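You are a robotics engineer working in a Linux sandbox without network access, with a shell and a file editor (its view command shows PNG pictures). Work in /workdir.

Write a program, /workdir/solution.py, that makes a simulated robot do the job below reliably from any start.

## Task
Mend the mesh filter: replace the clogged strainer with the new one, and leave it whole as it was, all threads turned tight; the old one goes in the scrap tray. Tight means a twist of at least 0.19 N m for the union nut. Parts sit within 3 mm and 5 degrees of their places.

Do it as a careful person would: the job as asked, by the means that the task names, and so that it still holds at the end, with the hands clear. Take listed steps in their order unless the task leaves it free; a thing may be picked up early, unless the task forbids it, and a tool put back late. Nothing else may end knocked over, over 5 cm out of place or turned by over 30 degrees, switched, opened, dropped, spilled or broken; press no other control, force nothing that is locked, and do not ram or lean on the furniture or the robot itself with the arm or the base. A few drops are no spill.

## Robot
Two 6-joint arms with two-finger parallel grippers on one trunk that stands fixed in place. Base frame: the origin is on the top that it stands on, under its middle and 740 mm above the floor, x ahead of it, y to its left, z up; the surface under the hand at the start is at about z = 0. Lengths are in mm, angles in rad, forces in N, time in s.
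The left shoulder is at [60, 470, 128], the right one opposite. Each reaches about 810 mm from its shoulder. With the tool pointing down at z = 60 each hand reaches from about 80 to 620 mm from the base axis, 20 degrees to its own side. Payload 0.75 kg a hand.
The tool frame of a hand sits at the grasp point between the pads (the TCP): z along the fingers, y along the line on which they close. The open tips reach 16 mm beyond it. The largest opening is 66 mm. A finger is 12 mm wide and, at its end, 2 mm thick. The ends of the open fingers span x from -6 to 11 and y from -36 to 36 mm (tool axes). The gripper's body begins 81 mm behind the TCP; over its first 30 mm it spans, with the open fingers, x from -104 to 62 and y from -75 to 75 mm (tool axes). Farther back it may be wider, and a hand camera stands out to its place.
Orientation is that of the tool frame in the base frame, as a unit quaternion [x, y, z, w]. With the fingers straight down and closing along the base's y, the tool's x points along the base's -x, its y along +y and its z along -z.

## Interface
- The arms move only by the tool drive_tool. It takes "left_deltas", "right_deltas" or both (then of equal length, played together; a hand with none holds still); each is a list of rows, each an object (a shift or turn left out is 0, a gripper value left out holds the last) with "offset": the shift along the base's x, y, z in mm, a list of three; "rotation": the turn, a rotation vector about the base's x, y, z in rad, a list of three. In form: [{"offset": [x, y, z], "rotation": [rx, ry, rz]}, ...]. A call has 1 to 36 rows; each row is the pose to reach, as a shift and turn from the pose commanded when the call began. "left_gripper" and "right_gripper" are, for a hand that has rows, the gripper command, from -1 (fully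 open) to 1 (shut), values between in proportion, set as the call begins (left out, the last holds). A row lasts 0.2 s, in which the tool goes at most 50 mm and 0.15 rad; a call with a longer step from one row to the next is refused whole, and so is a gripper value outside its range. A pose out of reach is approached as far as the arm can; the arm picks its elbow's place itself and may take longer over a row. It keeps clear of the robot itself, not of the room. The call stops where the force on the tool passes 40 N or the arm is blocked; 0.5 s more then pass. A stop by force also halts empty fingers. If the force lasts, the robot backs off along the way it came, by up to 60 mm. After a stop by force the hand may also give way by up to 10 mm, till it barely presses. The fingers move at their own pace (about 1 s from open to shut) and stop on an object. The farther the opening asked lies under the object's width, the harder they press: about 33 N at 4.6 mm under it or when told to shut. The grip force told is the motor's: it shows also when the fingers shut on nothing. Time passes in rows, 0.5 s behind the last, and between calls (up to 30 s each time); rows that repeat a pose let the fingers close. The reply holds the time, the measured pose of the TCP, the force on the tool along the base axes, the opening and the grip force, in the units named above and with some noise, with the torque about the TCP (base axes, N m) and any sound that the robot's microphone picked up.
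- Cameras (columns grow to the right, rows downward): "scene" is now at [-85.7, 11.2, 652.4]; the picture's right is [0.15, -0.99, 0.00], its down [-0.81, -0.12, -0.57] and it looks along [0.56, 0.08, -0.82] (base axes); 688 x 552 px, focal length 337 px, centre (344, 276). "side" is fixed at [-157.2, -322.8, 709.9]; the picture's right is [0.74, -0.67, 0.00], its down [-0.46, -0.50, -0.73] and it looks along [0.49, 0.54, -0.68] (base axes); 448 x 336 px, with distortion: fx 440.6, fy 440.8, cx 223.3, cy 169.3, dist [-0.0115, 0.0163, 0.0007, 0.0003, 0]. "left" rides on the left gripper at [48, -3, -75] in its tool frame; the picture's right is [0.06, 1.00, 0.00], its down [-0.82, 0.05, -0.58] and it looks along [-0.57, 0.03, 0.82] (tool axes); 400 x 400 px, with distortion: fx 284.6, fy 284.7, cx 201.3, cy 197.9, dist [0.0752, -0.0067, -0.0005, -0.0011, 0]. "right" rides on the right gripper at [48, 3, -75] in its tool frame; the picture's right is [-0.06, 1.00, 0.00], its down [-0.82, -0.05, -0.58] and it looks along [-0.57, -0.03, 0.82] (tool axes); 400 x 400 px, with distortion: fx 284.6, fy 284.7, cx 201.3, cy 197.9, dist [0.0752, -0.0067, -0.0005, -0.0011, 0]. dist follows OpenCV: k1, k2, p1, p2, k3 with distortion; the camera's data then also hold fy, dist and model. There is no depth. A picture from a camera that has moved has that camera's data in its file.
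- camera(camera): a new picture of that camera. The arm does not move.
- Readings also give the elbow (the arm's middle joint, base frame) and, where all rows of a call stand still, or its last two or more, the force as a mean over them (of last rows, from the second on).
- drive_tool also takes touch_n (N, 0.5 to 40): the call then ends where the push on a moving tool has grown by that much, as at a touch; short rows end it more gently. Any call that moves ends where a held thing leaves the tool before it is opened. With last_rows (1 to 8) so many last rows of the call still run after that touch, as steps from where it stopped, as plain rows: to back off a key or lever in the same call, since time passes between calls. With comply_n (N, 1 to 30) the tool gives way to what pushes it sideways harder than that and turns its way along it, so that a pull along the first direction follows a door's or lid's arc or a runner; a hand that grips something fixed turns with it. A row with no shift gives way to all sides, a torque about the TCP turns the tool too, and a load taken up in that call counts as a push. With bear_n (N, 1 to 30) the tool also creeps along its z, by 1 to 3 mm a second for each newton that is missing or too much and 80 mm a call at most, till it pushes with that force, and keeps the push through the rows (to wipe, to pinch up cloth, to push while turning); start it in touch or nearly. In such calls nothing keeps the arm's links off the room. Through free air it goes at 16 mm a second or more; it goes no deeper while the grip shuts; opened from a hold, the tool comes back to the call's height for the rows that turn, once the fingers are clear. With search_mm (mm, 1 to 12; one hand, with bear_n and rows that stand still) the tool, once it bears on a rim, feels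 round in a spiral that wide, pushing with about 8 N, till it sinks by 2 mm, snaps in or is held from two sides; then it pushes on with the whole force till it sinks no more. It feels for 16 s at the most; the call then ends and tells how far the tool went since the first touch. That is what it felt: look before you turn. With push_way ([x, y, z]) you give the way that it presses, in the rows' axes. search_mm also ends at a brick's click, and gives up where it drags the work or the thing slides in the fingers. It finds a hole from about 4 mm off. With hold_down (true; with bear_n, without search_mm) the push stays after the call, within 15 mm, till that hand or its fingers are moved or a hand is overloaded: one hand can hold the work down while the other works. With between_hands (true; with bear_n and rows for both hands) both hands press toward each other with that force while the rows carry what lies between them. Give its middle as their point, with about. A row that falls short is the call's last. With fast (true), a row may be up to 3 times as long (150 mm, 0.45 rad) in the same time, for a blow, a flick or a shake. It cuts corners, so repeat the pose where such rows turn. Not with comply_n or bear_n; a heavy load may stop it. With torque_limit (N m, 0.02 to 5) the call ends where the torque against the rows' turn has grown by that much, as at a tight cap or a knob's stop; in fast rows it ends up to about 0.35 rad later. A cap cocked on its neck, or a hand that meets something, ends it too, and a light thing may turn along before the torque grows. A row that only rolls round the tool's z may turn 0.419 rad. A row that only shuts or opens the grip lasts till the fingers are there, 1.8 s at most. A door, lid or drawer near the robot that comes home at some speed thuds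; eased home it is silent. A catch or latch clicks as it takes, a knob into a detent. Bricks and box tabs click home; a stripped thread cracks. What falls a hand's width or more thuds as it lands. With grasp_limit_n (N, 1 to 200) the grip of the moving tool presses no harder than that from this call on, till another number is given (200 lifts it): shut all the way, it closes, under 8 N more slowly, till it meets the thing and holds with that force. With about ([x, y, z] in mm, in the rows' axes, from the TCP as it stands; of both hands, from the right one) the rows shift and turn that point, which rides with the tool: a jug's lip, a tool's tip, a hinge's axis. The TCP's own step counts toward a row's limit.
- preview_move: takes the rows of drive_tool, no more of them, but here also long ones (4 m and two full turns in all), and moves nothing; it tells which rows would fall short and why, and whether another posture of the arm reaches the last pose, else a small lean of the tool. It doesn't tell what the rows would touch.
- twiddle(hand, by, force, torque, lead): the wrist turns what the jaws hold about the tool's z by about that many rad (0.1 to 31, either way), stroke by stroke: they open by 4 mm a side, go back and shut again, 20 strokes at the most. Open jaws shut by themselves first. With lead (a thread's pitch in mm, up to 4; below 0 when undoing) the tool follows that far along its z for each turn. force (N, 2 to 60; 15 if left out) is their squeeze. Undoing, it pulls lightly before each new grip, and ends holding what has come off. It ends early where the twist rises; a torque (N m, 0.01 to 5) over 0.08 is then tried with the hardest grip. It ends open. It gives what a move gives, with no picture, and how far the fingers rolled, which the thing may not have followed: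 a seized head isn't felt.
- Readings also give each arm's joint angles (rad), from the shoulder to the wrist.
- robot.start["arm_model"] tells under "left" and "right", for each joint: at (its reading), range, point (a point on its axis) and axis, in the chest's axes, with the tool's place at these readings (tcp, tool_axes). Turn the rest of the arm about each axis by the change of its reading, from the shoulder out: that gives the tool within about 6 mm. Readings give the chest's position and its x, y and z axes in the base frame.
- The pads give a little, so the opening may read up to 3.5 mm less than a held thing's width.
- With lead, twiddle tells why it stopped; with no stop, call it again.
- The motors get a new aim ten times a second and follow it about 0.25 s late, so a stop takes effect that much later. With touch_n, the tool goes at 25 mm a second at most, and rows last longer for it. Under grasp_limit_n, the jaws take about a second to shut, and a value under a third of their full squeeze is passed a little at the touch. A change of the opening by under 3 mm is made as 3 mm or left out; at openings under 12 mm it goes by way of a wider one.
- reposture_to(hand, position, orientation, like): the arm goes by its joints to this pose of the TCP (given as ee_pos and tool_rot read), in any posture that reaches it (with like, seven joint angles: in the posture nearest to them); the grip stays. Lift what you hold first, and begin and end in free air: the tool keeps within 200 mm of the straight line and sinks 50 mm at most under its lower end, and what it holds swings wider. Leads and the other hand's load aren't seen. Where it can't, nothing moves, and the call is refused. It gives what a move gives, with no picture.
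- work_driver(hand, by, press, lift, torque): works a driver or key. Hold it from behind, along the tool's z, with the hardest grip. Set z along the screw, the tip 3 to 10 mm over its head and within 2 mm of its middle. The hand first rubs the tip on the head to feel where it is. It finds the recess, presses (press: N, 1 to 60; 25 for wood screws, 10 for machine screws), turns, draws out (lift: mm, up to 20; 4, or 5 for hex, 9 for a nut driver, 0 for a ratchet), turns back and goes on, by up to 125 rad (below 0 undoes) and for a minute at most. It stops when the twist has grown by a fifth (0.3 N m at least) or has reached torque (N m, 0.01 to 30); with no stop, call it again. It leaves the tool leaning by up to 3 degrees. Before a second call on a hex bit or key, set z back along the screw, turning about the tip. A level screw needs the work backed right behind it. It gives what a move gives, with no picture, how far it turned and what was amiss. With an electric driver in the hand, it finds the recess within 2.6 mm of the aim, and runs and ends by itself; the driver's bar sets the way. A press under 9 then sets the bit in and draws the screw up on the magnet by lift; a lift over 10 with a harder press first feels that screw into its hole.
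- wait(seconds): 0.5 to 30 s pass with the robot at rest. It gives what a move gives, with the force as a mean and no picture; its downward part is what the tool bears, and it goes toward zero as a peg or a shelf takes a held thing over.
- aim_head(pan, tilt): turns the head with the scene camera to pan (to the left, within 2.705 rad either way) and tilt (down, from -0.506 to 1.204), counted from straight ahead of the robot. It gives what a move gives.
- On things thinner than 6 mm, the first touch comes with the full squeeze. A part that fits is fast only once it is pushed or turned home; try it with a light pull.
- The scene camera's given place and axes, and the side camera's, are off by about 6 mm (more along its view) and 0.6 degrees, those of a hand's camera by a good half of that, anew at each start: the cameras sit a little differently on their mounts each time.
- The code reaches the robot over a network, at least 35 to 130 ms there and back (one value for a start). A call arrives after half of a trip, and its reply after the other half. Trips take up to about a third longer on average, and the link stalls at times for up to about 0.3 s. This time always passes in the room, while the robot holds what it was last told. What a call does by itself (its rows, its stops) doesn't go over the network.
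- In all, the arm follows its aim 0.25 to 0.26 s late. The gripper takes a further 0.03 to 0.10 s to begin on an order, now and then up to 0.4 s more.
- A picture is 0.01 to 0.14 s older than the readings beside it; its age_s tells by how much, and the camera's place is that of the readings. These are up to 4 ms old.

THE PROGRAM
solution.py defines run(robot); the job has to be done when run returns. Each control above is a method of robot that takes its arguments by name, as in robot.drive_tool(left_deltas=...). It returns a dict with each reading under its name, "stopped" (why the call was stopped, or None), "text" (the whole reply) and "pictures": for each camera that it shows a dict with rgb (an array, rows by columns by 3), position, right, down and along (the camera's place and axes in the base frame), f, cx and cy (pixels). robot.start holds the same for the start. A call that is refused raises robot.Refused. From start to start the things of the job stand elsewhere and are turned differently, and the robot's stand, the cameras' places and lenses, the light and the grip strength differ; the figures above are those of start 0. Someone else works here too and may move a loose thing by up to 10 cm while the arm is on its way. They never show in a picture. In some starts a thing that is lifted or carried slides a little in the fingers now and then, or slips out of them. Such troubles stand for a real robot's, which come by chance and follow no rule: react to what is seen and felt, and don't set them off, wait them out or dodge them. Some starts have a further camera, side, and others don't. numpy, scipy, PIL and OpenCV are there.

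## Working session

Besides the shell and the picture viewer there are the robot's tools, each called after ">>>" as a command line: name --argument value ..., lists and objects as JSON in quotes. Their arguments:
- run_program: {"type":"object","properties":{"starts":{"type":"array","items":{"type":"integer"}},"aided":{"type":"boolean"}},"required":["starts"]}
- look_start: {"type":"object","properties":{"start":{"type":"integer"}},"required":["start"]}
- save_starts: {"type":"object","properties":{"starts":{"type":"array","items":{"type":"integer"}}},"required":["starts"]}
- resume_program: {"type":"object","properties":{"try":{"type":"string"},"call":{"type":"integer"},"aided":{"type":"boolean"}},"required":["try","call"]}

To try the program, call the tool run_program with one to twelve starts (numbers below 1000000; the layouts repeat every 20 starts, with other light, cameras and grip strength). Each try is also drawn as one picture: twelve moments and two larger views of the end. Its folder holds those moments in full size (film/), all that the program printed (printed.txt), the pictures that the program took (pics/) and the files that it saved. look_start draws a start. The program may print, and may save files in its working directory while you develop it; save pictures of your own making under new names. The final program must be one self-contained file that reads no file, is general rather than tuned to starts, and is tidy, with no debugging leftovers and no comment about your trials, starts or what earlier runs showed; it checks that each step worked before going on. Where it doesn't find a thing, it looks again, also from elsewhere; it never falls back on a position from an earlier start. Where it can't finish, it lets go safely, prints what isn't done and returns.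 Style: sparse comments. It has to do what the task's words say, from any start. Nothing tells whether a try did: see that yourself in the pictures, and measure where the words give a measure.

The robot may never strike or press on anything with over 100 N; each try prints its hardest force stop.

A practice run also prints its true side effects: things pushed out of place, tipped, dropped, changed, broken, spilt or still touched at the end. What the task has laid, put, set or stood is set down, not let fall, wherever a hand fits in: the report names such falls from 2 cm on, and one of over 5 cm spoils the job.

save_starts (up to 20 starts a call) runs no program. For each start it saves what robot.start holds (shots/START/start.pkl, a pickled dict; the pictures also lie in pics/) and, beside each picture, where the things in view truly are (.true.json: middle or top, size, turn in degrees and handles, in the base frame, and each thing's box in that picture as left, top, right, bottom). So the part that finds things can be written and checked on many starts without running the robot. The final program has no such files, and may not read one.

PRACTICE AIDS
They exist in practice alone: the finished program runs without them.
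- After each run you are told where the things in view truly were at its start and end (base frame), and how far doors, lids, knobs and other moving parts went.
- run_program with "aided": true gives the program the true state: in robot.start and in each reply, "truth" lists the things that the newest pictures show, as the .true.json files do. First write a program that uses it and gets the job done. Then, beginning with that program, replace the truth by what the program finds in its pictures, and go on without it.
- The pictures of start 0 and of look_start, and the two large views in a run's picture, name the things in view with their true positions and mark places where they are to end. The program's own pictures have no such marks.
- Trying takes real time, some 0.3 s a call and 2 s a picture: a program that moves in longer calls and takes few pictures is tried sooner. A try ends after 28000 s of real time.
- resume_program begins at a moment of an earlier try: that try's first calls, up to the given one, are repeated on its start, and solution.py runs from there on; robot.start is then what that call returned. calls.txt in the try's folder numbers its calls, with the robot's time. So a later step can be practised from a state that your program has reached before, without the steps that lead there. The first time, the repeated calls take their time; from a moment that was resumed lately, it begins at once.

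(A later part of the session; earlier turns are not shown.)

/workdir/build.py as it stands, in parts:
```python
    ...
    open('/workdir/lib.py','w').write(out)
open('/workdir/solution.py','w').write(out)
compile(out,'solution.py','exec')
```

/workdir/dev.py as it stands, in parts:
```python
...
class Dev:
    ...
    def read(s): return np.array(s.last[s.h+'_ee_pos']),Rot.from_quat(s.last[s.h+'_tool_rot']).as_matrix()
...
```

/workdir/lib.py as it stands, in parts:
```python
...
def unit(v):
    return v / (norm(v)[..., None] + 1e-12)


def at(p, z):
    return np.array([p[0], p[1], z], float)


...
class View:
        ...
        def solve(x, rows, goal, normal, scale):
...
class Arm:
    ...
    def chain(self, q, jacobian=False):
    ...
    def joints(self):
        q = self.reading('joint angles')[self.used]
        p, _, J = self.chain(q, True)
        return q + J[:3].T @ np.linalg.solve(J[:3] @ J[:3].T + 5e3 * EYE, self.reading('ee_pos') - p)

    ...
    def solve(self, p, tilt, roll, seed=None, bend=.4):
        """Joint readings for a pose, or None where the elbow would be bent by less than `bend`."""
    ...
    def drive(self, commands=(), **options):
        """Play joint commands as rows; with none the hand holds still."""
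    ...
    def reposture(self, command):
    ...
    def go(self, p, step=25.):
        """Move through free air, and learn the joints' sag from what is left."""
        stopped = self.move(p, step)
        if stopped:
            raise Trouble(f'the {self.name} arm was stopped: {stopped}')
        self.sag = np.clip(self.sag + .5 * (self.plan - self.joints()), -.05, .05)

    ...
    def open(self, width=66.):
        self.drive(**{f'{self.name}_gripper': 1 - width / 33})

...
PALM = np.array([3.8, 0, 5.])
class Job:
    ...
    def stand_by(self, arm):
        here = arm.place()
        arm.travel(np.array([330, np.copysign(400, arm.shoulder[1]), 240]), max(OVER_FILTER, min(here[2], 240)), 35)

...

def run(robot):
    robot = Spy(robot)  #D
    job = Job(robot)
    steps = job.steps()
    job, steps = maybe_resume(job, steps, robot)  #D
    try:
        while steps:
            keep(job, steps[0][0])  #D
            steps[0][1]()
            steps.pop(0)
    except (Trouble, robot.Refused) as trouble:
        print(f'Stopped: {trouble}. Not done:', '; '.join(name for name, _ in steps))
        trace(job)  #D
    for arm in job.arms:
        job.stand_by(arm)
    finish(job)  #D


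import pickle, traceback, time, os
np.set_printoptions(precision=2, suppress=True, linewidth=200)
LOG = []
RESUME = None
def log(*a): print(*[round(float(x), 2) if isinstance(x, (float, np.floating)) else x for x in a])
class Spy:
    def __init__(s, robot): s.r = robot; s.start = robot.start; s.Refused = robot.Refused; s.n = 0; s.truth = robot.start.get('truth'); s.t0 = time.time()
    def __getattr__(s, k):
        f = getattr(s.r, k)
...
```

```bash
cd /workdir && for s in 3 8; do echo "--- $s"; awk '/===== undo/,/===== take out/' runs/021_start$s/printed.txt | cut -c1-170; awk '/===== fit the new/,/===== end/' runs/021_start$s/printed.txt | cut -c1-170 | head -90; done
```

```text
--- 3
===== undo the union nut call 28 time 54.7 real 42
   plate 59 1.0 [ 0.22 -0.16 -0.17]
39 press 7 r [ 274.46 -149.29   77.63] tilt [-0.01  2.  ] F [-1.5 -0.4  4.8] Tz -0.01 w 66.0
40 nut r [ 275.53 -148.66   77.65] tilt [-0.    1.99] F [1.5 3.  5.3] Tz 0.07 w 56.2
41 turned r [ 275.25 -148.46   78.82] tilt [-0.   -1.99] F [-1.1 -1.2  8.6] Tz -0.09 w 56.2
44 nut r [ 275.43 -148.55   77.45] tilt [-0.    1.99] F [1.4 2.7 6.5] Tz 0.02 w 56.7
45 turned r [ 275.64 -148.48   78.42] tilt [-0.   -1.99] F [ 3.7  4.  10. ] Tz 0.0 w 56.7
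48 nut r [ 275.45 -148.63   77.56] tilt [-0.01  1.99] F [-0.5 -0.5  5.5] Tz 0.06 w 57.2
49 turned r [ 275.35 -148.59   78.42] tilt [-0.   -1.99] F [-0.8  0.1  8.1] Tz -0.08 w 57.2
52 nut r [ 275.95 -149.25   77.39] tilt [-0.01  1.99] F [1.4 1.9 5.5] Tz 0.04 w 57.2
53 turned r [ 274.67 -148.57   78.41] tilt [-0.01 -1.99] F [0.3 1.3 9.9] Tz -0.05 w 57.2
56 nut r [ 275.64 -148.53   77.38] tilt [-0.    1.99] F [-0.5  0.5  4.9] Tz 0.03 w 57.2
57 turned r [ 275.93 -148.68   78.13] tilt [-0. -2.] F [1.2 0.3 7.4] Tz -0.03 w 57.2
60 nut r [ 275.08 -149.03   77.65] tilt [-0.01  1.99] F [ 0.7 -0.8  5.5] Tz -0.02 w 57.2
61 turned r [ 275.46 -148.97   77.72] tilt [-0.01 -1.99] F [0.1 0.7 4.7] Tz -0.04 w 57.2
62 lift True r [ 275.03 -149.02   84.2 ] tilt [-0. -2.] F [ 1.2  0.5 -6.2] Tz -0.05 w 57.2
===== set the bowl aside call 66 time 132.7 real 202
   strainer [385.71 -82.03   0.  ] 0.96
search new strainer [385.71 -82.03   0.  ]
search free spot [ 175.04 -198.7     0.  ]
   plate 55 0.96 [-0.04  0.03 -0.05]
      rehearse [ 0.12 -1.22 -0.58]
      rehearse [-0.52 -0.   -0.27]
80 pinch r [ 275.45 -148.16  143.98] tilt [ 0.01 -0.  ] F [-0.5 -1.1  6.4] Tz 0.04 w 12.5
83 held r [ 274.31 -148.97  143.96] tilt [-0.  0.] F [-6.1 -8.4 -6.9] Tz -0.02 w 12.5
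      true filter bowl [280.0, -149.0, 197.0] yaw 74.0 tilt 1 [144.0, 251.0]
87 press 4 r [ 176.09 -197.73   -0.21] tilt [ 0.   -0.01] F [-1.  -1.6 10.1] Tz 0.03 w 12.5
88 press 4 r [ 176.2 -197.6   -0.2] tilt [ 0.   -0.01] F [-2.1 -2.1 10.7] Tz 0.02 w 12.5
89 held r [ 176.2 -197.6   -0.2] tilt [ 0.   -0.01] F [-2.1 -2.1 10.7] Tz 0.02 w 12.5
      true filter bowl [180.0, -197.0, 53.0] yaw 84.0 tilt 0 [0.0, 106.0]
===== take out the clogged strainer call 91 time 168.6 real 268
===== fit the new strainer and the plug call 139 time 248.5 real 358
   strainer [385.71 -82.03   0.  ] 0.96
search new strainer [385.71 -82.03   0.  ]
   strainer [384.98 -82.21   0.  ] 0.83
   outline [386.27 -81.5   -0.  ] 65 0.83
147 held r [386.53 -81.58  89.04] tilt [0. 0.] F [-0.8 -1.6 -1.5] Tz 0.01 w 12.5
      true new strainer [392.0, -83.0, 31.0] yaw -17.0 tilt 0 [0.0, 62.0]
      true swirl plug [393.0, -83.0, 102.0] yaw -97.0 tilt 2 [88.0, 115.0]
      rehearse [-1.25 -1.34 -2.1 ]
      rehearse [-0.31 -1.08 -0.72]
      rehearse [-0.13 -0.54  1.2 ]
      rehearse [ 0.14 -0.62 -0.6 ]
156 feel [0. 0. 0.] r [385.6  -81.89  60.02] tilt [ 0.01 -0.  ] F [-0.1  0.8  6.4] Tz 0.01 w 12.5
      rehearse [-0.27  0.24 -0.9 ]
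159 feel [1.5 0.  0. ] r [387.99 -82.05  59.81] tilt [0.01 0.  ] F [0.7 1.8 6.9] Tz 0.02 w 12.5
      rehearse [-0.58  0.31 -1.  ]
      rehearse [ 0.42 -0.65  0.2 ]
      rehearse [ 0.3   0.46 -0.51]
166 feel [0.75 1.3  0.  ] r [386.75 -81.17  59.03] tilt [ 0.01 -0.  ] F [1.1 0.8 7.4] Tz 0.03 w 12.5
167 press 7 r [386.51 -81.61  57.62] tilt [ 0. -0.] F [ 2.9  3.8 10.7] Tz 0.01 w 12.5
168 press 12 r [386.15 -82.68  55.15] tilt [-0. -0.] F [ 2.1  4.4 14. ] Tz 0.0 w 12.5
169 press 18 r [386.44 -82.58  53.99] tilt [ 0.   -0.01] F [ 1.8  3.3 23.9] Tz -0.02 w 12.5
170 press 23 r [386.47 -82.71  53.9 ] tilt [ 0.   -0.01] F [ 8.1 10.1 30.5] Tz 0.02 w 12.5
171 press 0 r [387.26 -80.71  53.73] tilt [ 0.01 -0.  ] F [4.9 6.2 8.4] Tz 0.07 w 12.5
178 held r [ 274.99 -148.31   83.19] tilt [-0.  0.] F [ 2.4  2.8 -1.7] Tz 0.04 w 12.5
      true new strainer [282.0, -147.0, 114.0] yaw -12.0 tilt 0 [83.0, 145.0]
      true swirl plug [282.0, -147.0, 150.0] yaw -91.0 tilt 0 [137.0, 162.0]
      rehearse [-1.05 -2.45 -2.92]
      rehearse [0.73 1.81 0.3 ]
      rehearse [0.65 0.1  0.37]
      rehearse [-0.3  -0.13  0.4 ]
187 feel [0. 0. 0.] r [ 275.39 -149.15   51.75] tilt [0. 0.] F [0.8 0.5 5.4] Tz 0.0 w 12.5
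188 press 4 r [ 275.15 -149.57   50.67] tilt [ 0. -0.] F [ 1.4  2.7 13.4] Tz 0.04 w 12.5
189 press 10 r [ 274.91 -150.22   50.19] tilt [ 0. -0.] F [ 0.7  1.2 16.5] Tz 0.0 w 12.5
190 press 16 r [ 274.82 -150.74   50.03] tilt [-0.   -0.01] F [-1.5  0.2 23.5] Tz -0.03 w 12.5
191 press 0 r [ 274.55 -150.42   50.15] tilt [-0.  0.] F [-2.5 -4.   7.4] Tz 0.03 w 12.5
      true new strainer [280.0, -150.0, 81.0] yaw -12.0 tilt 0 [50.0, 112.0]
      true swirl plug [280.0, -150.0, 117.0] yaw -91.0 tilt 0 [104.0, 129.0]
===== put the bowl back call 194 time 324.1 real 443
   bowl [ 172.54 -194.95    0.  ] 1.0 0.75
search bowl [ 172.54 -194.95    0.  ]
   bowl [ 175.54 -197.83    0.  ] 1.0 1.0
   outline [ 176.34 -196.92    0.  ] 57 0.68
      rehearse [-0.41 -2.47  0.16]
      rehearse [-0.53 -0.96 -0.63]
      rehearse [ 0.98  0.61 -0.49]
      rehearse [-0.04  0.67  0.38]
213 pinch r [ 176.   -196.97   93.25] tilt [0. 0.] F [0.7 1.  6.7] Tz 0.02 w 12.5
217 held r [ 274.54 -149.    141.81] tilt [-0.01 -0.  ] F [-5.4 -7.3 -7.2] Tz -0.01 w 12.5
      true filter bowl [280.0, -149.0, 195.0] yaw 74.0 tilt 0 [141.0, 248.0]
      rehearse [-0.01 -1.56  1.42]
      rehearse [-0.82 -0.91 -0.27]
      rehearse [-0.46 -0.56  0.62]
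      rehearse [-1.79 -2.52 -0.22]
      rehearse [0.37 0.56 0.58]
      rehearse [ 0.81 -0.54 -1.32]
      rehearse [-1.56 -0.11 -0.02]
233 feel [0. 0. 0.] r [ 275.03 -150.05   53.73] tilt [-0. -0.] F [0.9 0.8 4.3] Tz 0.0 w 12.5
234 press 4 r [ 274.99 -149.72   50.33] tilt [-0. -0.] F [ 3.   3.8 11. ] Tz 0.03 w 12.5
235 press 8 r [ 275.33 -149.79   50.17] tilt [ 0. -0.] F [ 0.6  0.2 16.3] Tz 0.03 w 12.5
236 press 0 r [ 275.36 -149.78   50.27] tilt [ 0. -0.] F [-3.  -3.8  5.6] Tz 0.0 w 12.5
      true filter bowl [280.0, -151.0, 103.0] yaw 73.0 tilt 0 [50.0, 156.0]
      true light guard sleeve [280.0, -151.0, 105.0] yaw -166.0 tilt 0 [72.0, 138.0]
      true union nut [280.0, -150.0, 63.0] yaw -160.0 tilt 0 [54.0, 72.0]
===== tighten the union nut call 239 time 386.5 real 542
   plate 37 0.86 [-0.51 -0.35 -0.51]
   twist 0.04 -2.16 66.0
   twist 0.05 -2.11 66.0
   twist -0.03 -2.05 66.0
   twist 0.01 -2.0 66.0
251 press 7 r [ 276.76 -148.52   77.11] tilt [ 0. -2.] F [ 1.4  3.5 16.8] Tz 0.05 w 66.0
252 nut r [ 276.75 -148.83   77.12] tilt [ 0. -2.] F [ 0.6  0.7 15.4] Tz 0.06 w 56.7
253 turned r [ 275.05 -147.73   77.  ] tilt [0.   1.97] F [-0.3 -0.6 11.4] Tz 0.22 w 56.7
256 nut r [ 277.16 -149.11   77.02] tilt [ 0. -2.] F [ 1.   1.3 14.7] Tz 0.01 w 56.7
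257 turned r [ 275.37 -148.21   77.31] tilt [0.   1.97] F [ 0.2 -0.4 13.2] Tz 0.24 w 56.7
260 nut r [ 276.87 -149.11   77.21] tilt [ 0. -2.] F [-0.5 -1.4 13.5] Tz -0.03 w 56.7
261 turned r [ 275.47 -148.4    76.92] tilt [0.   1.97] F [ 0.9  0.9 14.9] Tz 0.21 w 56.4
264 nut r [ 276.75 -149.03   76.99] tilt [ 0. -2.] F [-4.  -5.6 12.3] Tz -0.03 w 56.7
   # 265 drive_tool stopped in row 20 (right hand): the torque grew by the amount asked; the commanded pose is now the measured one
265 turned r [ 274.88 -149.1    77.03] tilt [0.   0.05] F [-1.7 -0.3  1.9] Tz -0.2 w 56.4
268 press 7 r [ 274.48 -148.63   77.1 ] tilt [ 0.   -0.02] F [-2.8 -2.3  7.5] Tz 0.04 w 66.0
269 press 7 r [ 274.57 -148.63   77.1 ] tilt [ 0.   -0.02] F [-1.2 -1.6  8. ] Tz 0.04 w 66.0
270 nut r [ 275.18 -149.05   77.21] tilt [ 0.   -0.03] F [-1.6 -0.2  9.8] Tz -0.01 w 56.7
   twist 0.09 0.01 56.7
   twist 0.06 0.06 56.7
275 press 7 r [ 275.1  -149.01   77.06] tilt [-0.02 -2.02] F [-4.4 -5.4  5.7] Tz -0.11 w 66.0
276 press 7 r [ 275.21 -149.     77.04] tilt [-0.02 -2.02] F [-3.3 -4.6  7.7] Tz -0.06 w 66.0
277 nut r [ 275.19 -148.51   77.14] tilt [-0.02 -2.02] F [-2.1 -2.5  9. ] Tz 0.03 w 57.5
278 turned r [ 275.58 -148.75   76.92] tilt [-0.01  1.95] F [-4.1 -5.2  5.6] Tz 0.19 w 57.5
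281 press 7 r [ 275.69 -148.5    77.26] tilt [-0.02 -2.02] F [-6.  -6.1  9.2] Tz -0.05 w 66.0
--- 8
===== undo the union nut call 28 time 53.1 real 42
   plate 60 0.98 [ 0.1   0.06 -0.1 ]
39 press 7 r [ 281.13 -154.02   78.51] tilt [-0.01  2.  ] F [-1.  -1.5  4.2] Tz -0.01 w 66.1
40 press 7 r [ 280.82 -152.78   77.6 ] tilt [-0.  2.] F [ 0.6  1.  13.2] Tz 0.0 w 66.1
41 nut r [ 281.27 -152.48   77.6 ] tilt [-0.  2.] F [-1.2 -0.7 11.7] Tz -0.04 w 56.3
42 turned r [ 282.   -152.24   78.43] tilt [ 0.   -1.99] F [-1.3  0.6 14.4] Tz 0.01 w 56.0
45 nut r [ 281.25 -151.84   77.22] tilt [0.   1.99] F [-1.9 -1.4  9.4] Tz 0.07 w 56.7
46 turned r [ 282.13 -152.35   77.42] tilt [ 0.   -1.99] F [ 3.5  5.7 13.2] Tz 0.0 w 56.3
49 nut r [ 281.85 -152.65   77.13] tilt [0.   1.99] F [-2.3 -1.9 10. ] Tz 0.09 w 57.0
50 turned r [ 281.84 -152.26   77.6 ] tilt [ 0.   -1.99] F [-1.5 -1.1 11.5] Tz -0.02 w 56.7
53 nut r [ 281.67 -152.37   77.52] tilt [-0.    1.99] F [-0.7 -0.1 10.8] Tz 0.07 w 57.0
54 turned r [ 281.63 -152.17   77.79] tilt [ 0.   -1.99] F [ 0.7  1.1 13.5] Tz -0.05 w 57.0
57 nut r [ 281.85 -152.64   77.32] tilt [0.   1.99] F [-4.7 -4.5  8.9] Tz 0.12 w 57.0
58 turned r [ 281.63 -152.36   77.7 ] tilt [ 0.   -1.99] F [ 0.5  0.4 11.8] Tz -0.13 w 57.0
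61 nut r [ 281.99 -153.05   77.46] tilt [-0.    1.98] F [-1.6 -1.9  7.5] Tz 0.09 w 57.4
62 turned r [ 281.45 -152.47   77.66] tilt [-0.   -1.99] F [-1.6  0.  12.5] Tz 0.01 w 57.4
63 lift True r [ 280.58 -153.17   85.16] tilt [-0. -2.] F [ 1.4  2.3 -6.6] Tz 0.03 w 57.4
===== set the bowl aside call 67 time 131.7 real 217
   strainer [ 261.22 -365.09    0.  ] 1.0
search new strainer [ 261.22 -365.09    0.  ]
search free spot [ 171.22 -193.09    0.  ]
   plate 53 0.95 [-0.2   0.06 -0.1 ]
      rehearse [-0.33 -2.33  0.84]
      rehearse [-0.58  1.31 -0.74]
      rehearse [0.07 0.52 0.69]
83 pinch r [ 280.87 -153.63  143.11] tilt [-0.  0.] F [-1.2 -1.5  2.4] Tz -0.02 w 12.6
86 held r [ 279.99 -154.    142.18] tilt [-0.01  0.  ] F [-4.8 -7.  -7.4] Tz -0.03 w 12.6
      true filter bowl [279.0, -149.0, 195.0] yaw -79.0 tilt 2 [141.0, 249.0]
90 press 4 r [ 171.5  -191.93    0.9 ] tilt [ 0. -0.] F [ 0.7  2.  10.4] Tz 0.0 w 12.6
91 held r [ 171.5  -191.93    0.9 ] tilt [ 0. -0.] F [ 0.7  2.  10.4] Tz 0.0 w 12.6
      true filter bowl [171.0, -189.0, 53.0] yaw -66.0 tilt 2 [0.0, 107.0]
===== take out the clogged strainer call 93 time 168.1 real 271
===== fit the new strainer and the plug call 142 time 245.4 real 364
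   strainer [ 261.22 -365.09    0.  ] 1.0
search new strainer [ 261.22 -365.09    0.  ]
   strainer [ 258.97 -363.09    0.  ] 0.88
   outline [ 259.09 -364.83   -0.  ] 80 0.98
150 held r [ 258.44 -364.63   86.01] tilt [-0. -0.] F [ 0.5  0.5 -2. ] Tz 0.01 w 12.6
      true new strainer [261.0, -362.0, 31.0] yaw 15.0 tilt 0 [0.0, 62.0]
      true swirl plug [260.0, -362.0, 99.0] yaw -117.0 tilt 1 [86.0, 112.0]
      rehearse [-1.23  0.05  0.06]
      rehearse [-1.16  0.15 -0.38]
      rehearse [-0.27 -0.74 -0.44]
      rehearse [0.29 0.31 0.31]
159 feel [0. 0. 0.] r [ 258.56 -364.99   58.37] tilt [ 0.   -0.01] F [1.2 0.8 7.6] Tz 0.07 w 12.6
160 press 7 r [ 258.07 -365.4    56.44] tilt [-0.   -0.01] F [0.8 0.4 9.3] Tz 0.03 w 12.6
161 press 12 r [ 257.27 -366.64   55.11] tilt [-0.01 -0.02] F [ 0.9  2.3 14.6] Tz 0.04 w 12.6
162 press 18 r [ 256.75 -366.99   53.89] tilt [-0.01 -0.02] F [ 1.1  2.6 22.6] Tz 0.02 w 12.6
163 press 23 r [ 256.72 -366.98   53.4 ] tilt [-0.01 -0.02] F [-0.7  3.5 29.1] Tz 0.1 w 12.6
164 press 0 r [ 258.61 -364.98   53.55] tilt [ 0.   -0.01] F [-1.5 -0.7  9.2] Tz 0.05 w 12.6
170 held r [ 281.99 -153.39   82.54] tilt [-0. -0.] F [3.2 5.4 2.5] Tz 0.03 w 12.6
      true new strainer [281.0, -149.0, 113.0] yaw 41.0 tilt 0 [82.0, 144.0]
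      true swirl plug [281.0, -150.0, 149.0] yaw -91.0 tilt 1 [136.0, 162.0]
      rehearse [ 0.1  -0.39 -0.67]
173 feel [0. 0. 0.] r [ 280.17 -154.04   53.78] tilt [-0.01 -0.  ] F [0.2 1.1 3.8] Tz 0.02 w 12.6
174 press 4 r [ 280.08 -155.1    50.29] tilt [-0.01 -0.  ] F [1.1 2.4 4.2] Tz 0.02 w 12.6
175 press 10 r [ 281.01 -154.97   50.01] tilt [-0.01 -0.01] F [ 2.5  4.1 19.5] Tz 0.01 w 12.6
176 press 16 r [ 281.16 -155.44   50.  ] tilt [-0.01 -0.01] F [-1.8  1.5 22. ] Tz 0.0 w 12.6
177 press 0 r [ 281.47 -153.43   50.09] tilt [-0. -0.] F [ 0.1 -0.2  8.5] Tz 0.09 w 12.6
      true new strainer [280.0, -150.0, 81.0] yaw 41.0 tilt 0 [50.0, 112.0]
      true swirl plug [280.0, -150.0, 117.0] yaw -91.0 tilt 0 [104.0, 129.0]
===== put the bowl back call 180 time 294.8 real 421
   bowl [ 168.22 -189.09    0.  ] 1.0 0.83
search bowl [ 168.22 -189.09    0.  ]
   bowl [ 172.04 -190.29    0.  ] 1.0 1.0
   outline [ 172.25 -189.77    0.  ] 47 0.56
   bowl [ 168.72 -185.59    0.  ] 0.96 0.67
search bowl [ 168.72 -185.59    0.  ]
   bowl [ 172.28 -189.59    0.  ] 1.0 1.0
   outline [ 172.35 -189.77    0.  ] 53 0.63
      rehearse [-0.57 -1.61 -0.3 ]
      rehearse [ 0.88 -0.38  0.36]
199 pinch r [ 172.08 -188.82   93.03] tilt [-0.  0.] F [-0.4  0.9  7. ] Tz 0.09 w 12.6
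203 held r [ 281.05 -152.82  142.08] tilt [-0.01 -0.  ] F [-5.6 -7.4 -7.5] Tz -0.01 w 12.6
      true filter bowl [280.0, -148.0, 196.0] yaw -79.0 tilt 0 [143.0, 249.0]
      rehearse [-0.12 -1.33  2.2 ]
      rehearse [-0.5   0.08  0.91]
      rehearse [-1.39 -1.76 -0.49]
      rehearse [ 0.3  -1.   -0.32]
      rehearse [ 0.06 -0.28 -0.02]
215 feel [0. 0. 0.] r [ 280.89 -154.8    53.  ] tilt [-0. -0.] F [0.8 1.8 3.4] Tz 0.01 w 12.6
216 press 4 r [ 280.49 -155.23   49.71] tilt [-0.01 -0.  ] F [0.9 1.3 7.4] Tz 0.05 w 12.6
217 press 8 r [ 281.76 -154.32   49.34] tilt [-0.   -0.01] F [-0.7  0.6 15.1] Tz -0.03 w 12.6
218 press 0 r [ 281.55 -154.18   49.41] tilt [-0.   -0.01] F [-1.  -1.9  5.6] Tz 0.05 w 12.6
      true filter bowl [280.0, -150.0, 103.0] yaw -78.0 tilt 0 [50.0, 156.0]
      true light guard sleeve [280.0, -150.0, 105.0] yaw -169.0 tilt 0 [72.0, 138.0]
      true union nut [280.0, -150.0, 63.0] yaw -169.0 tilt 0 [54.0, 72.0]
===== tighten the union nut call 221 time 346.9 real 542
   plate 38 0.83 [-0.49 -0.22 -0.39]
   twist 0.03 -2.16 65.5
   twist 0.12 -2.11 65.5
   twist -0.01 -2.05 65.5
   twist -0.03 -2.0 65.5
235 press 7 r [ 282.53 -153.39   76.99] tilt [ 0.   -2.01] F [ 2.   2.7 15.3] Tz 0.02 w 65.5
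236 nut r [ 282.91 -152.62   77.1 ] tilt [ 0.01 -2.  ] F [ 2.1  5.3 15.1] Tz 0.02 w 57.4
237 turned r [ 280.95 -151.72   77.48] tilt [0.01 1.98] F [-0.4  1.8 11.4] Tz 0.15 w 57.4
240 nut r [ 282.84 -152.59   77.2 ] tilt [ 0.01 -2.  ] F [ 0.6  3.2 12.1] Tz -0.01 w 57.4
241 turned r [ 280.63 -151.52   77.38] tilt [0.01 1.97] F [ 1.7  2.2 10.9] Tz 0.28 w 57.0
244 nut r [ 283.42 -152.69   77.21] tilt [ 0.01 -2.  ] F [ 1.3  1.9 12.4] Tz 0.0 w 56.7
245 turned r [ 280.94 -151.64   77.46] tilt [0.   1.97] F [ 1.   2.5 11.8] Tz 0.26 w 56.7
248 nut r [ 283.42 -152.73   77.31] tilt [ 0.01 -2.  ] F [ 0.5  2.2 10.1] Tz -0.04 w 56.3
249 turned r [ 280.63 -151.14   77.46] tilt [0.01 1.98] F [ 2.1  3.2 11.8] Tz 0.2 w 56.3
252 nut r [ 283.6  -152.91   77.22] tilt [ 0.01 -2.  ] F [ 0.1  0.2 11.5] Tz 0.01 w 56.3
   # 253 drive_tool stopped in row 20 (right hand): the torque grew by the amount asked; the commanded pose is now the measured one
253 turned r [ 280.43 -152.92   77.16] tilt [0.   0.13] F [-0.2  0.6  1.7] Tz -0.07 w 56.3
256 press 7 r [ 280.64 -152.34   77.26] tilt [ 0.01 -0.02] F [-0.2  1.9  8. ] Tz 0.05 w 66.1
257 press 7 r [ 280.64 -152.24   77.26] tilt [ 0.01 -0.02] F [-0.8  1.3  7.6] Tz 0.03 w 66.1
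258 nut r [ 281.13 -152.63   77.28] tilt [ 0.01 -0.02] F [-1.2  2.  10.8] Tz 0.06 w 57.0
   twist 0.1 0.01 57.0
   twist 0.14 0.07 57.0
263 press 7 r [ 280.47 -153.09   77.38] tilt [-0.02 -2.01] F [-3.8 -4.9  4.5] Tz -0.07 w 66.1
264 press 7 r [ 280.47 -153.09   77.38] tilt [-0.02 -2.02] F [-4.3 -4.9  4.2] Tz -0.09 w 66.1
265 nut r [ 280.94 -151.97   77.31] tilt [-0.02 -2.02] F [-1.3 -0.6  7.3] Tz 0.0 w 57.0
   # 266 drive_tool stopped in row 6 (right hand): the torque grew by the amount asked; the commanded pose is now the measured one
266 turned r [ 281.3  -151.77   77.18] tilt [-0.01 -1.41] F [0.9 1.7 2.7] Tz -0.17 w 57.0
269 press 7 r [ 283.46 -152.46   78.21] tilt [-0.01 -0.03] F [ 2.7  4.6 10.4] Tz -0.01 w 66.1
270 press 7 r [ 283.37 -152.44   78.2 ] tilt [-0.01 -0.03] F [2.6 3.7 9.5] Tz -0.03 w 66.1
271 press 10 r [ 283.3  -153.05   77.75] tilt [-0.01 -0.03] F [-0.5  0.  11.1] Tz -0.03 w 66.1
272 nut r [ 281.27 -151.97   77.26] tilt [-0.01 -0.02] F [-0.2  0.8  8.7] Tz 0.03 w 56.3
   twist 0.28 -0.01 56.3
   twist 0.36 0.02 56.3
   twist 0.41 0.07 56.3
```

```bash
cd /workdir && cp solution.py /tmp/sol_dev.py && python3 - <<'EOF'
src=open('lib.py').read()
src+='''

def run(robot):
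    robot = Spy(robot)
    job = Job(robot)
    for arm in job.arms:
        job.stand_by(arm); arm.reposture(arm.command)
    arm = job.rig.left
    arm.point = PALM
    back = -unit(at(np.array([200, -40, 0]) - arm.shoulder, 0))
    arm.go(at(arm.shoulder - 330 * back, 230), 35)
    print('sag', arm.sag * 1000, 'q', arm.joints())
    for rep in range(2):
        for p, tilt in ((at(arm.shoulder - 420 * back, 210), np.pi / 2), (at(arm.shoulder - 330 * back, 230), 0.)):
            q = arm.solve(p, tilt, 0.)
            c0, c1 = arm.command.copy(), q + arm.sag
            if rep == 0:
                c1[3] = c1[5] = 0
            n = 20
            cs = [c0 + (c1 - c0) * k / n for k in range(1, n + 1)]
            print('z path', np.array([arm.chain(c)[0][2] for c in cs]).round())
            for i in range(0, n, 4 if rep == 0 else n):
                arm.plan, arm.tilt = q, tilt
                arm.drive(cs[i:i + (4 if rep == 0 else n)])
                print(rep, arm.command, arm.joints(), robot.n)
'''
open('solution.py','w').write(src)
EOF
```

```text
(no output)
```

>>> run_program --starts '[11,5,0]' --aided true

```text
start 11: the program ran to its end; ended at 35 s after 17 calls; force stops 0; side effects: none; picture: runs/022_start11/film.png
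truly, at the start (base frame, mm): new strainer middle [418.0, -204.0, 31.0], turned -58.0 degrees; swirl plug middle [330.0, 50.0, 117.0], turned -90.0 degrees; filter bowl middle [330.0, 50.0, 103.0], turned -90.0 degrees; light guard sleeve middle [330.0, 50.0, 99.0], turned -90.0 degrees; union nut middle [330.0, 50.0, 57.0], turned -90.0 degrees; sieve scrap top [208.0, 317.0, 4.0], turned -123.0 degrees; scrap tray middle [208.0, 317.0, 15.0], turned -123.0 degrees; filter leaflet middle [562.0, 61.0, 133.0], turned -88.0 degrees
truly, at the end (base frame, mm): new strainer middle [418.0, -204.0, 31.0], turned -58.0 degrees; swirl plug middle [330.0, 50.0, 117.0], turned -90.0 degrees; filter bowl middle [330.0, 50.0, 103.0], turned -90.0 degrees; light guard sleeve middle [330.0, 50.0, 99.0], turned -90.0 degrees; union nut middle [330.0, 50.0, 57.0], turned -90.0 degrees; sieve scrap top [208.0, 317.0, 4.0], turned -123.0 degrees; scrap tray middle [208.0, 317.0, 15.0], turned -123.0 degrees; filter leaflet middle [562.0, 61.0, 133.0], turned -88.0 degrees
sag [-1.05 -6.48 -8.2  -2.42  1.28 -0.69] q [ 1.32 -0.08  1.67 -0.    1.58  0.01]
z path [221. 211. 202. 195. 188. 183. 179. 177. 175. 175. 176. 177. 180. 184. 188. 193. 199. 205. 212. 220.]
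0 [ 1.31 -0.09  1.82 -0.    1.1   0.  ] [ 1.32 -0.07  1.82 -0.01  1.11  0.01] 6
0 [ 1.31 -0.11  2.   -0.    0.62  0.  ] [ 1.31 -0.09  2.01 -0.    0.63  0.  ] 7
0 [ 1.31 -0.13  2.18 -0.    0.14  0.  ] [ 1.31 -0.11  2.18  0.01  0.15 -0.02] 8
0 [ 1.3  -0.15  2.36 -0.   -0.34  0.  ] [ 1.3  -0.13  2.37 -0.02 -0.33  0.02] 9
0 [ 1.3  -0.17  2.54  0.   -0.82  0.  ] [ 1.3  -0.15  2.54 -0.01 -0.8   0.  ] 10
z path [213. 206. 200. 195. 190. 186. 183. 181. 180. 179. 180. 182. 185. 189. 194. 201. 209. 218. 228. 240.]
0 [ 1.3  -0.15  2.36  0.   -0.34  0.  ] [ 1.3  -0.15  2.38 -0.   -0.34  0.  ] 11
0 [ 1.3  -0.14  2.18  0.    0.14  0.  ] [ 1.3  -0.13  2.2  -0.    0.13  0.  ] 12
0 [ 1.3  -0.12  2.    0.    0.62  0.  ] [ 1.3  -0.12  2.01 -0.    0.62 -0.  ] 13
0 [ 1.3  -0.11  1.82  0.    1.1   0.  ] [ 1.3  -0.11  1.84 -0.    1.1   0.  ] 14
0 [ 1.3  -0.09  1.64  0.    1.58  0.  ] [ 1.3  -0.09  1.65  0.    1.58 -0.  ] 15
z path [228. 218. 209. 201. 194. 189. 185. 182. 180. 179. 180. 181. 183. 186. 190. 195. 200. 206. 213. 220.]
1 [ 1.3  -0.17  2.54 -0.   -0.82 -0.  ] [ 1.3  -0.15  2.54 -0.01 -0.81  0.  ] 16
z path [213. 206. 200. 195. 190. 186. 183. 181. 180. 179. 180. 182. 185. 189. 194. 201. 209. 218. 228. 240.]
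1 [ 1.3  -0.09  1.64 -0.    1.58 -0.  ] [ 1.3  -0.09  1.65 -0.    1.58 -0.  ] 17

start 5: the program ran to its end; ended at 32 s after 17 calls; force stops 0; side effects: none; picture: runs/022_start5/film.png
truly, at the start (base frame, mm): new strainer middle [62.0, -125.0, 31.0], turned -17.0 degrees; swirl plug middle [230.0, -100.0, 117.0], turned -90.0 degrees; filter bowl middle [230.0, -100.0, 103.0], turned -90.0 degrees; light guard sleeve middle [230.0, -100.0, 99.0], turned -90.0 degrees; union nut middle [230.0, -100.0, 57.0], turned -90.0 degrees; sieve scrap top [104.0, 156.0, 4.0], turned -58.0 degrees; filter leaflet middle [403.0, -31.0, 133.0], turned -88.0 degrees
truly, at the end (base frame, mm): new strainer middle [62.0, -125.0, 31.0], turned -17.0 degrees; swirl plug middle [230.0, -100.0, 117.0], turned -90.0 degrees; filter bowl middle [230.0, -100.0, 103.0], turned -90.0 degrees; light guard sleeve middle [230.0, -100.0, 99.0], turned -90.0 degrees; union nut middle [230.0, -100.0, 57.0], turned -90.0 degrees; sieve scrap top [104.0, 156.0, 4.0], turned -58.0 degrees; scrap tray middle [104.0, 156.0, 15.0], turned -58.0 degrees; filter leaflet middle [403.0, -31.0, 133.0], turned -88.0 degrees
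sag [-0.43 -5.29 -4.52  0.26 -2.08 -1.89] q [ 1.3  -0.07  1.65  0.    1.59 -0.  ]
z path [221. 210. 201. 194. 187. 182. 178. 176. 174. 174. 174. 176. 179. 182. 187. 192. 198. 204. 211. 218.]
0 [ 1.3  -0.09  1.82  0.    1.1  -0.  ] [ 1.3  -0.07  1.82  0.    1.11 -0.  ] 6
0 [ 1.3  -0.11  2.    0.    0.62 -0.  ] [ 1.3  -0.08  2.    0.    0.64  0.  ] 7
0 [ 1.3  -0.13  2.18  0.    0.14 -0.  ] [ 1.3  -0.11  2.19 -0.01  0.15  0.02] 8
0 [ 1.3  -0.15  2.37  0.   -0.34 -0.  ] [ 1.31 -0.12  2.37  0.03 -0.33 -0.03] 9
0 [ 1.3  -0.17  2.55  0.   -0.82 -0.  ] [ 1.3  -0.15  2.55 -0.01 -0.81  0.  ] 10
z path [211. 205. 199. 193. 189. 185. 182. 179. 178. 178. 178. 180. 183. 187. 193. 199. 207. 216. 227. 238.]
0 [ 1.3  -0.15  2.37  0.   -0.34 -0.  ] [ 1.3  -0.15  2.38  0.   -0.34 -0.  ] 11
0 [ 1.3  -0.14  2.19  0.    0.14 -0.  ] [ 1.3  -0.13  2.2  -0.    0.13  0.  ] 12
0 [ 1.3  -0.12  2.    0.    0.62 -0.  ] [ 1.3  -0.12  2.02 -0.    0.62  0.  ] 13
0 [ 1.3  -0.11  1.82  0.    1.1  -0.  ] [ 1.3  -0.1   1.84  0.    1.09 -0.  ] 14
0 [ 1.3  -0.09  1.64  0.    1.58  0.  ] [ 1.3  -0.09  1.66  0.    1.57 -0.  ] 15
z path [227. 216. 207. 199. 193. 187. 183. 180. 178. 178. 178. 179. 182. 185. 189. 193. 199. 205. 211. 218.]
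1 [ 1.3  -0.17  2.55  0.   -0.82 -0.  ] [ 1.3  -0.15  2.55 -0.01 -0.82  0.01] 16
z path [211. 205. 199. 193. 189. 185. 182. 179. 178. 178. 178. 180. 183. 187. 193. 199. 207. 216. 227. 238.]
1 [ 1.3  -0.09  1.64  0.    1.58 -0.  ] [ 1.3  -0.09  1.66  0.    1.57 -0.  ] 17

start 0: the program ran to its end; ended at 36 s after 17 calls; force stops 0; side effects: none; picture: runs/022_start0/film.png
truly, at the start (base frame, mm): new strainer middle [319.0, -149.0, 31.0], turned -41.0 degrees; swirl plug middle [330.0, 0.0, 117.0], turned -90.0 degrees; filter bowl middle [330.0, 0.0, 103.0], turned -90.0 degrees; light guard sleeve middle [330.0, 0.0, 99.0], turned -90.0 degrees; union nut middle [330.0, 0.0, 57.0], turned -90.0 degrees; sieve scrap top [289.0, 256.0, 4.0], turned -100.0 degrees; scrap tray middle [289.0, 256.0, 15.0], turned -100.0 degrees; filter leaflet middle [535.0, 89.0, 133.0], turned -89.0 degrees
truly, at the end (base frame, mm): new strainer middle [319.0, -149.0, 31.0], turned -41.0 degrees; swirl plug middle [330.0, 0.0, 117.0], turned -90.0 degrees; filter bowl middle [330.0, 0.0, 103.0], turned -90.0 degrees; light guard sleeve middle [330.0, 0.0, 99.0], turned -90.0 degrees; union nut middle [330.0, 0.0, 57.0], turned -90.0 degrees; sieve scrap top [289.0, 256.0, 4.0], turned -100.0 degrees; scrap tray middle [289.0, 256.0, 15.0], turned -100.0 degrees; filter leaflet middle [535.0, 89.0, 133.0], turned -89.0 degrees
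sag [ 4.12 -3.95 -6.48 -3.52 -4.4   2.97] q [ 1.31 -0.07  1.66 -0.    1.58 -0.  ]
z path [219. 209. 200. 193. 186. 181. 178. 175. 174. 173. 174. 176. 179. 182. 187. 192. 198. 205. 212. 219.]
0 [ 1.31 -0.09  1.82 -0.    1.09  0.  ] [ 1.31 -0.07  1.83 -0.01  1.1   0.01] 6
0 [ 1.31 -0.11  2.   -0.    0.61  0.  ] [ 1.31 -0.08  2.    0.    0.63 -0.  ] 7
0 [ 1.31 -0.13  2.19 -0.    0.13  0.  ] [ 1.31 -0.1   2.18  0.01  0.15 -0.02] 8
0 [ 1.31 -0.14  2.37 -0.   -0.35  0.  ] [ 1.31 -0.13  2.37 -0.   -0.33  0.01] 9
0 [ 1.31 -0.16  2.55  0.   -0.83  0.  ] [ 1.31 -0.15  2.55 -0.   -0.81  0.  ] 10
z path [212. 205. 199. 194. 189. 185. 182. 180. 179. 178. 179. 181. 184. 188. 193. 200. 207. 217. 227. 238.]
0 [ 1.31 -0.15  2.37  0.   -0.35  0.  ] [ 1.31 -0.15  2.38  0.   -0.35 -0.  ] 11
0 [ 1.31 -0.13  2.18  0.    0.13  0.  ] [ 1.31 -0.13  2.2  -0.04  0.13  0.05] 12
0 [ 1.31 -0.12  2.    0.    0.62  0.  ] [ 1.31 -0.11  2.02 -0.    0.61 -0.  ] 13
0 [ 1.31 -0.1   1.82  0.    1.1   0.  ] [ 1.31 -0.1   1.84  0.    1.09 -0.  ] 14
0 [ 1.31 -0.09  1.64  0.    1.58  0.  ] [ 1.31 -0.08  1.65  0.    1.57  0.  ] 15
z path [227. 217. 207. 200. 193. 188. 184. 181. 179. 178. 179. 180. 182. 185. 189. 194. 199. 205. 212. 219.]
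1 [ 1.31 -0.16  2.55 -0.   -0.83  0.  ] [ 1.31 -0.15  2.54  0.   -0.81 -0.  ] 16
z path [212. 205. 199. 194. 189. 185. 182. 180. 179. 178. 179. 181. 184. 188. 193. 200. 207. 217. 227. 238.]
1 [ 1.31 -0.09  1.64 -0.    1.58  0.  ] [ 1.31 -0.09  1.66 -0.    1.57  0.  ] 17
```

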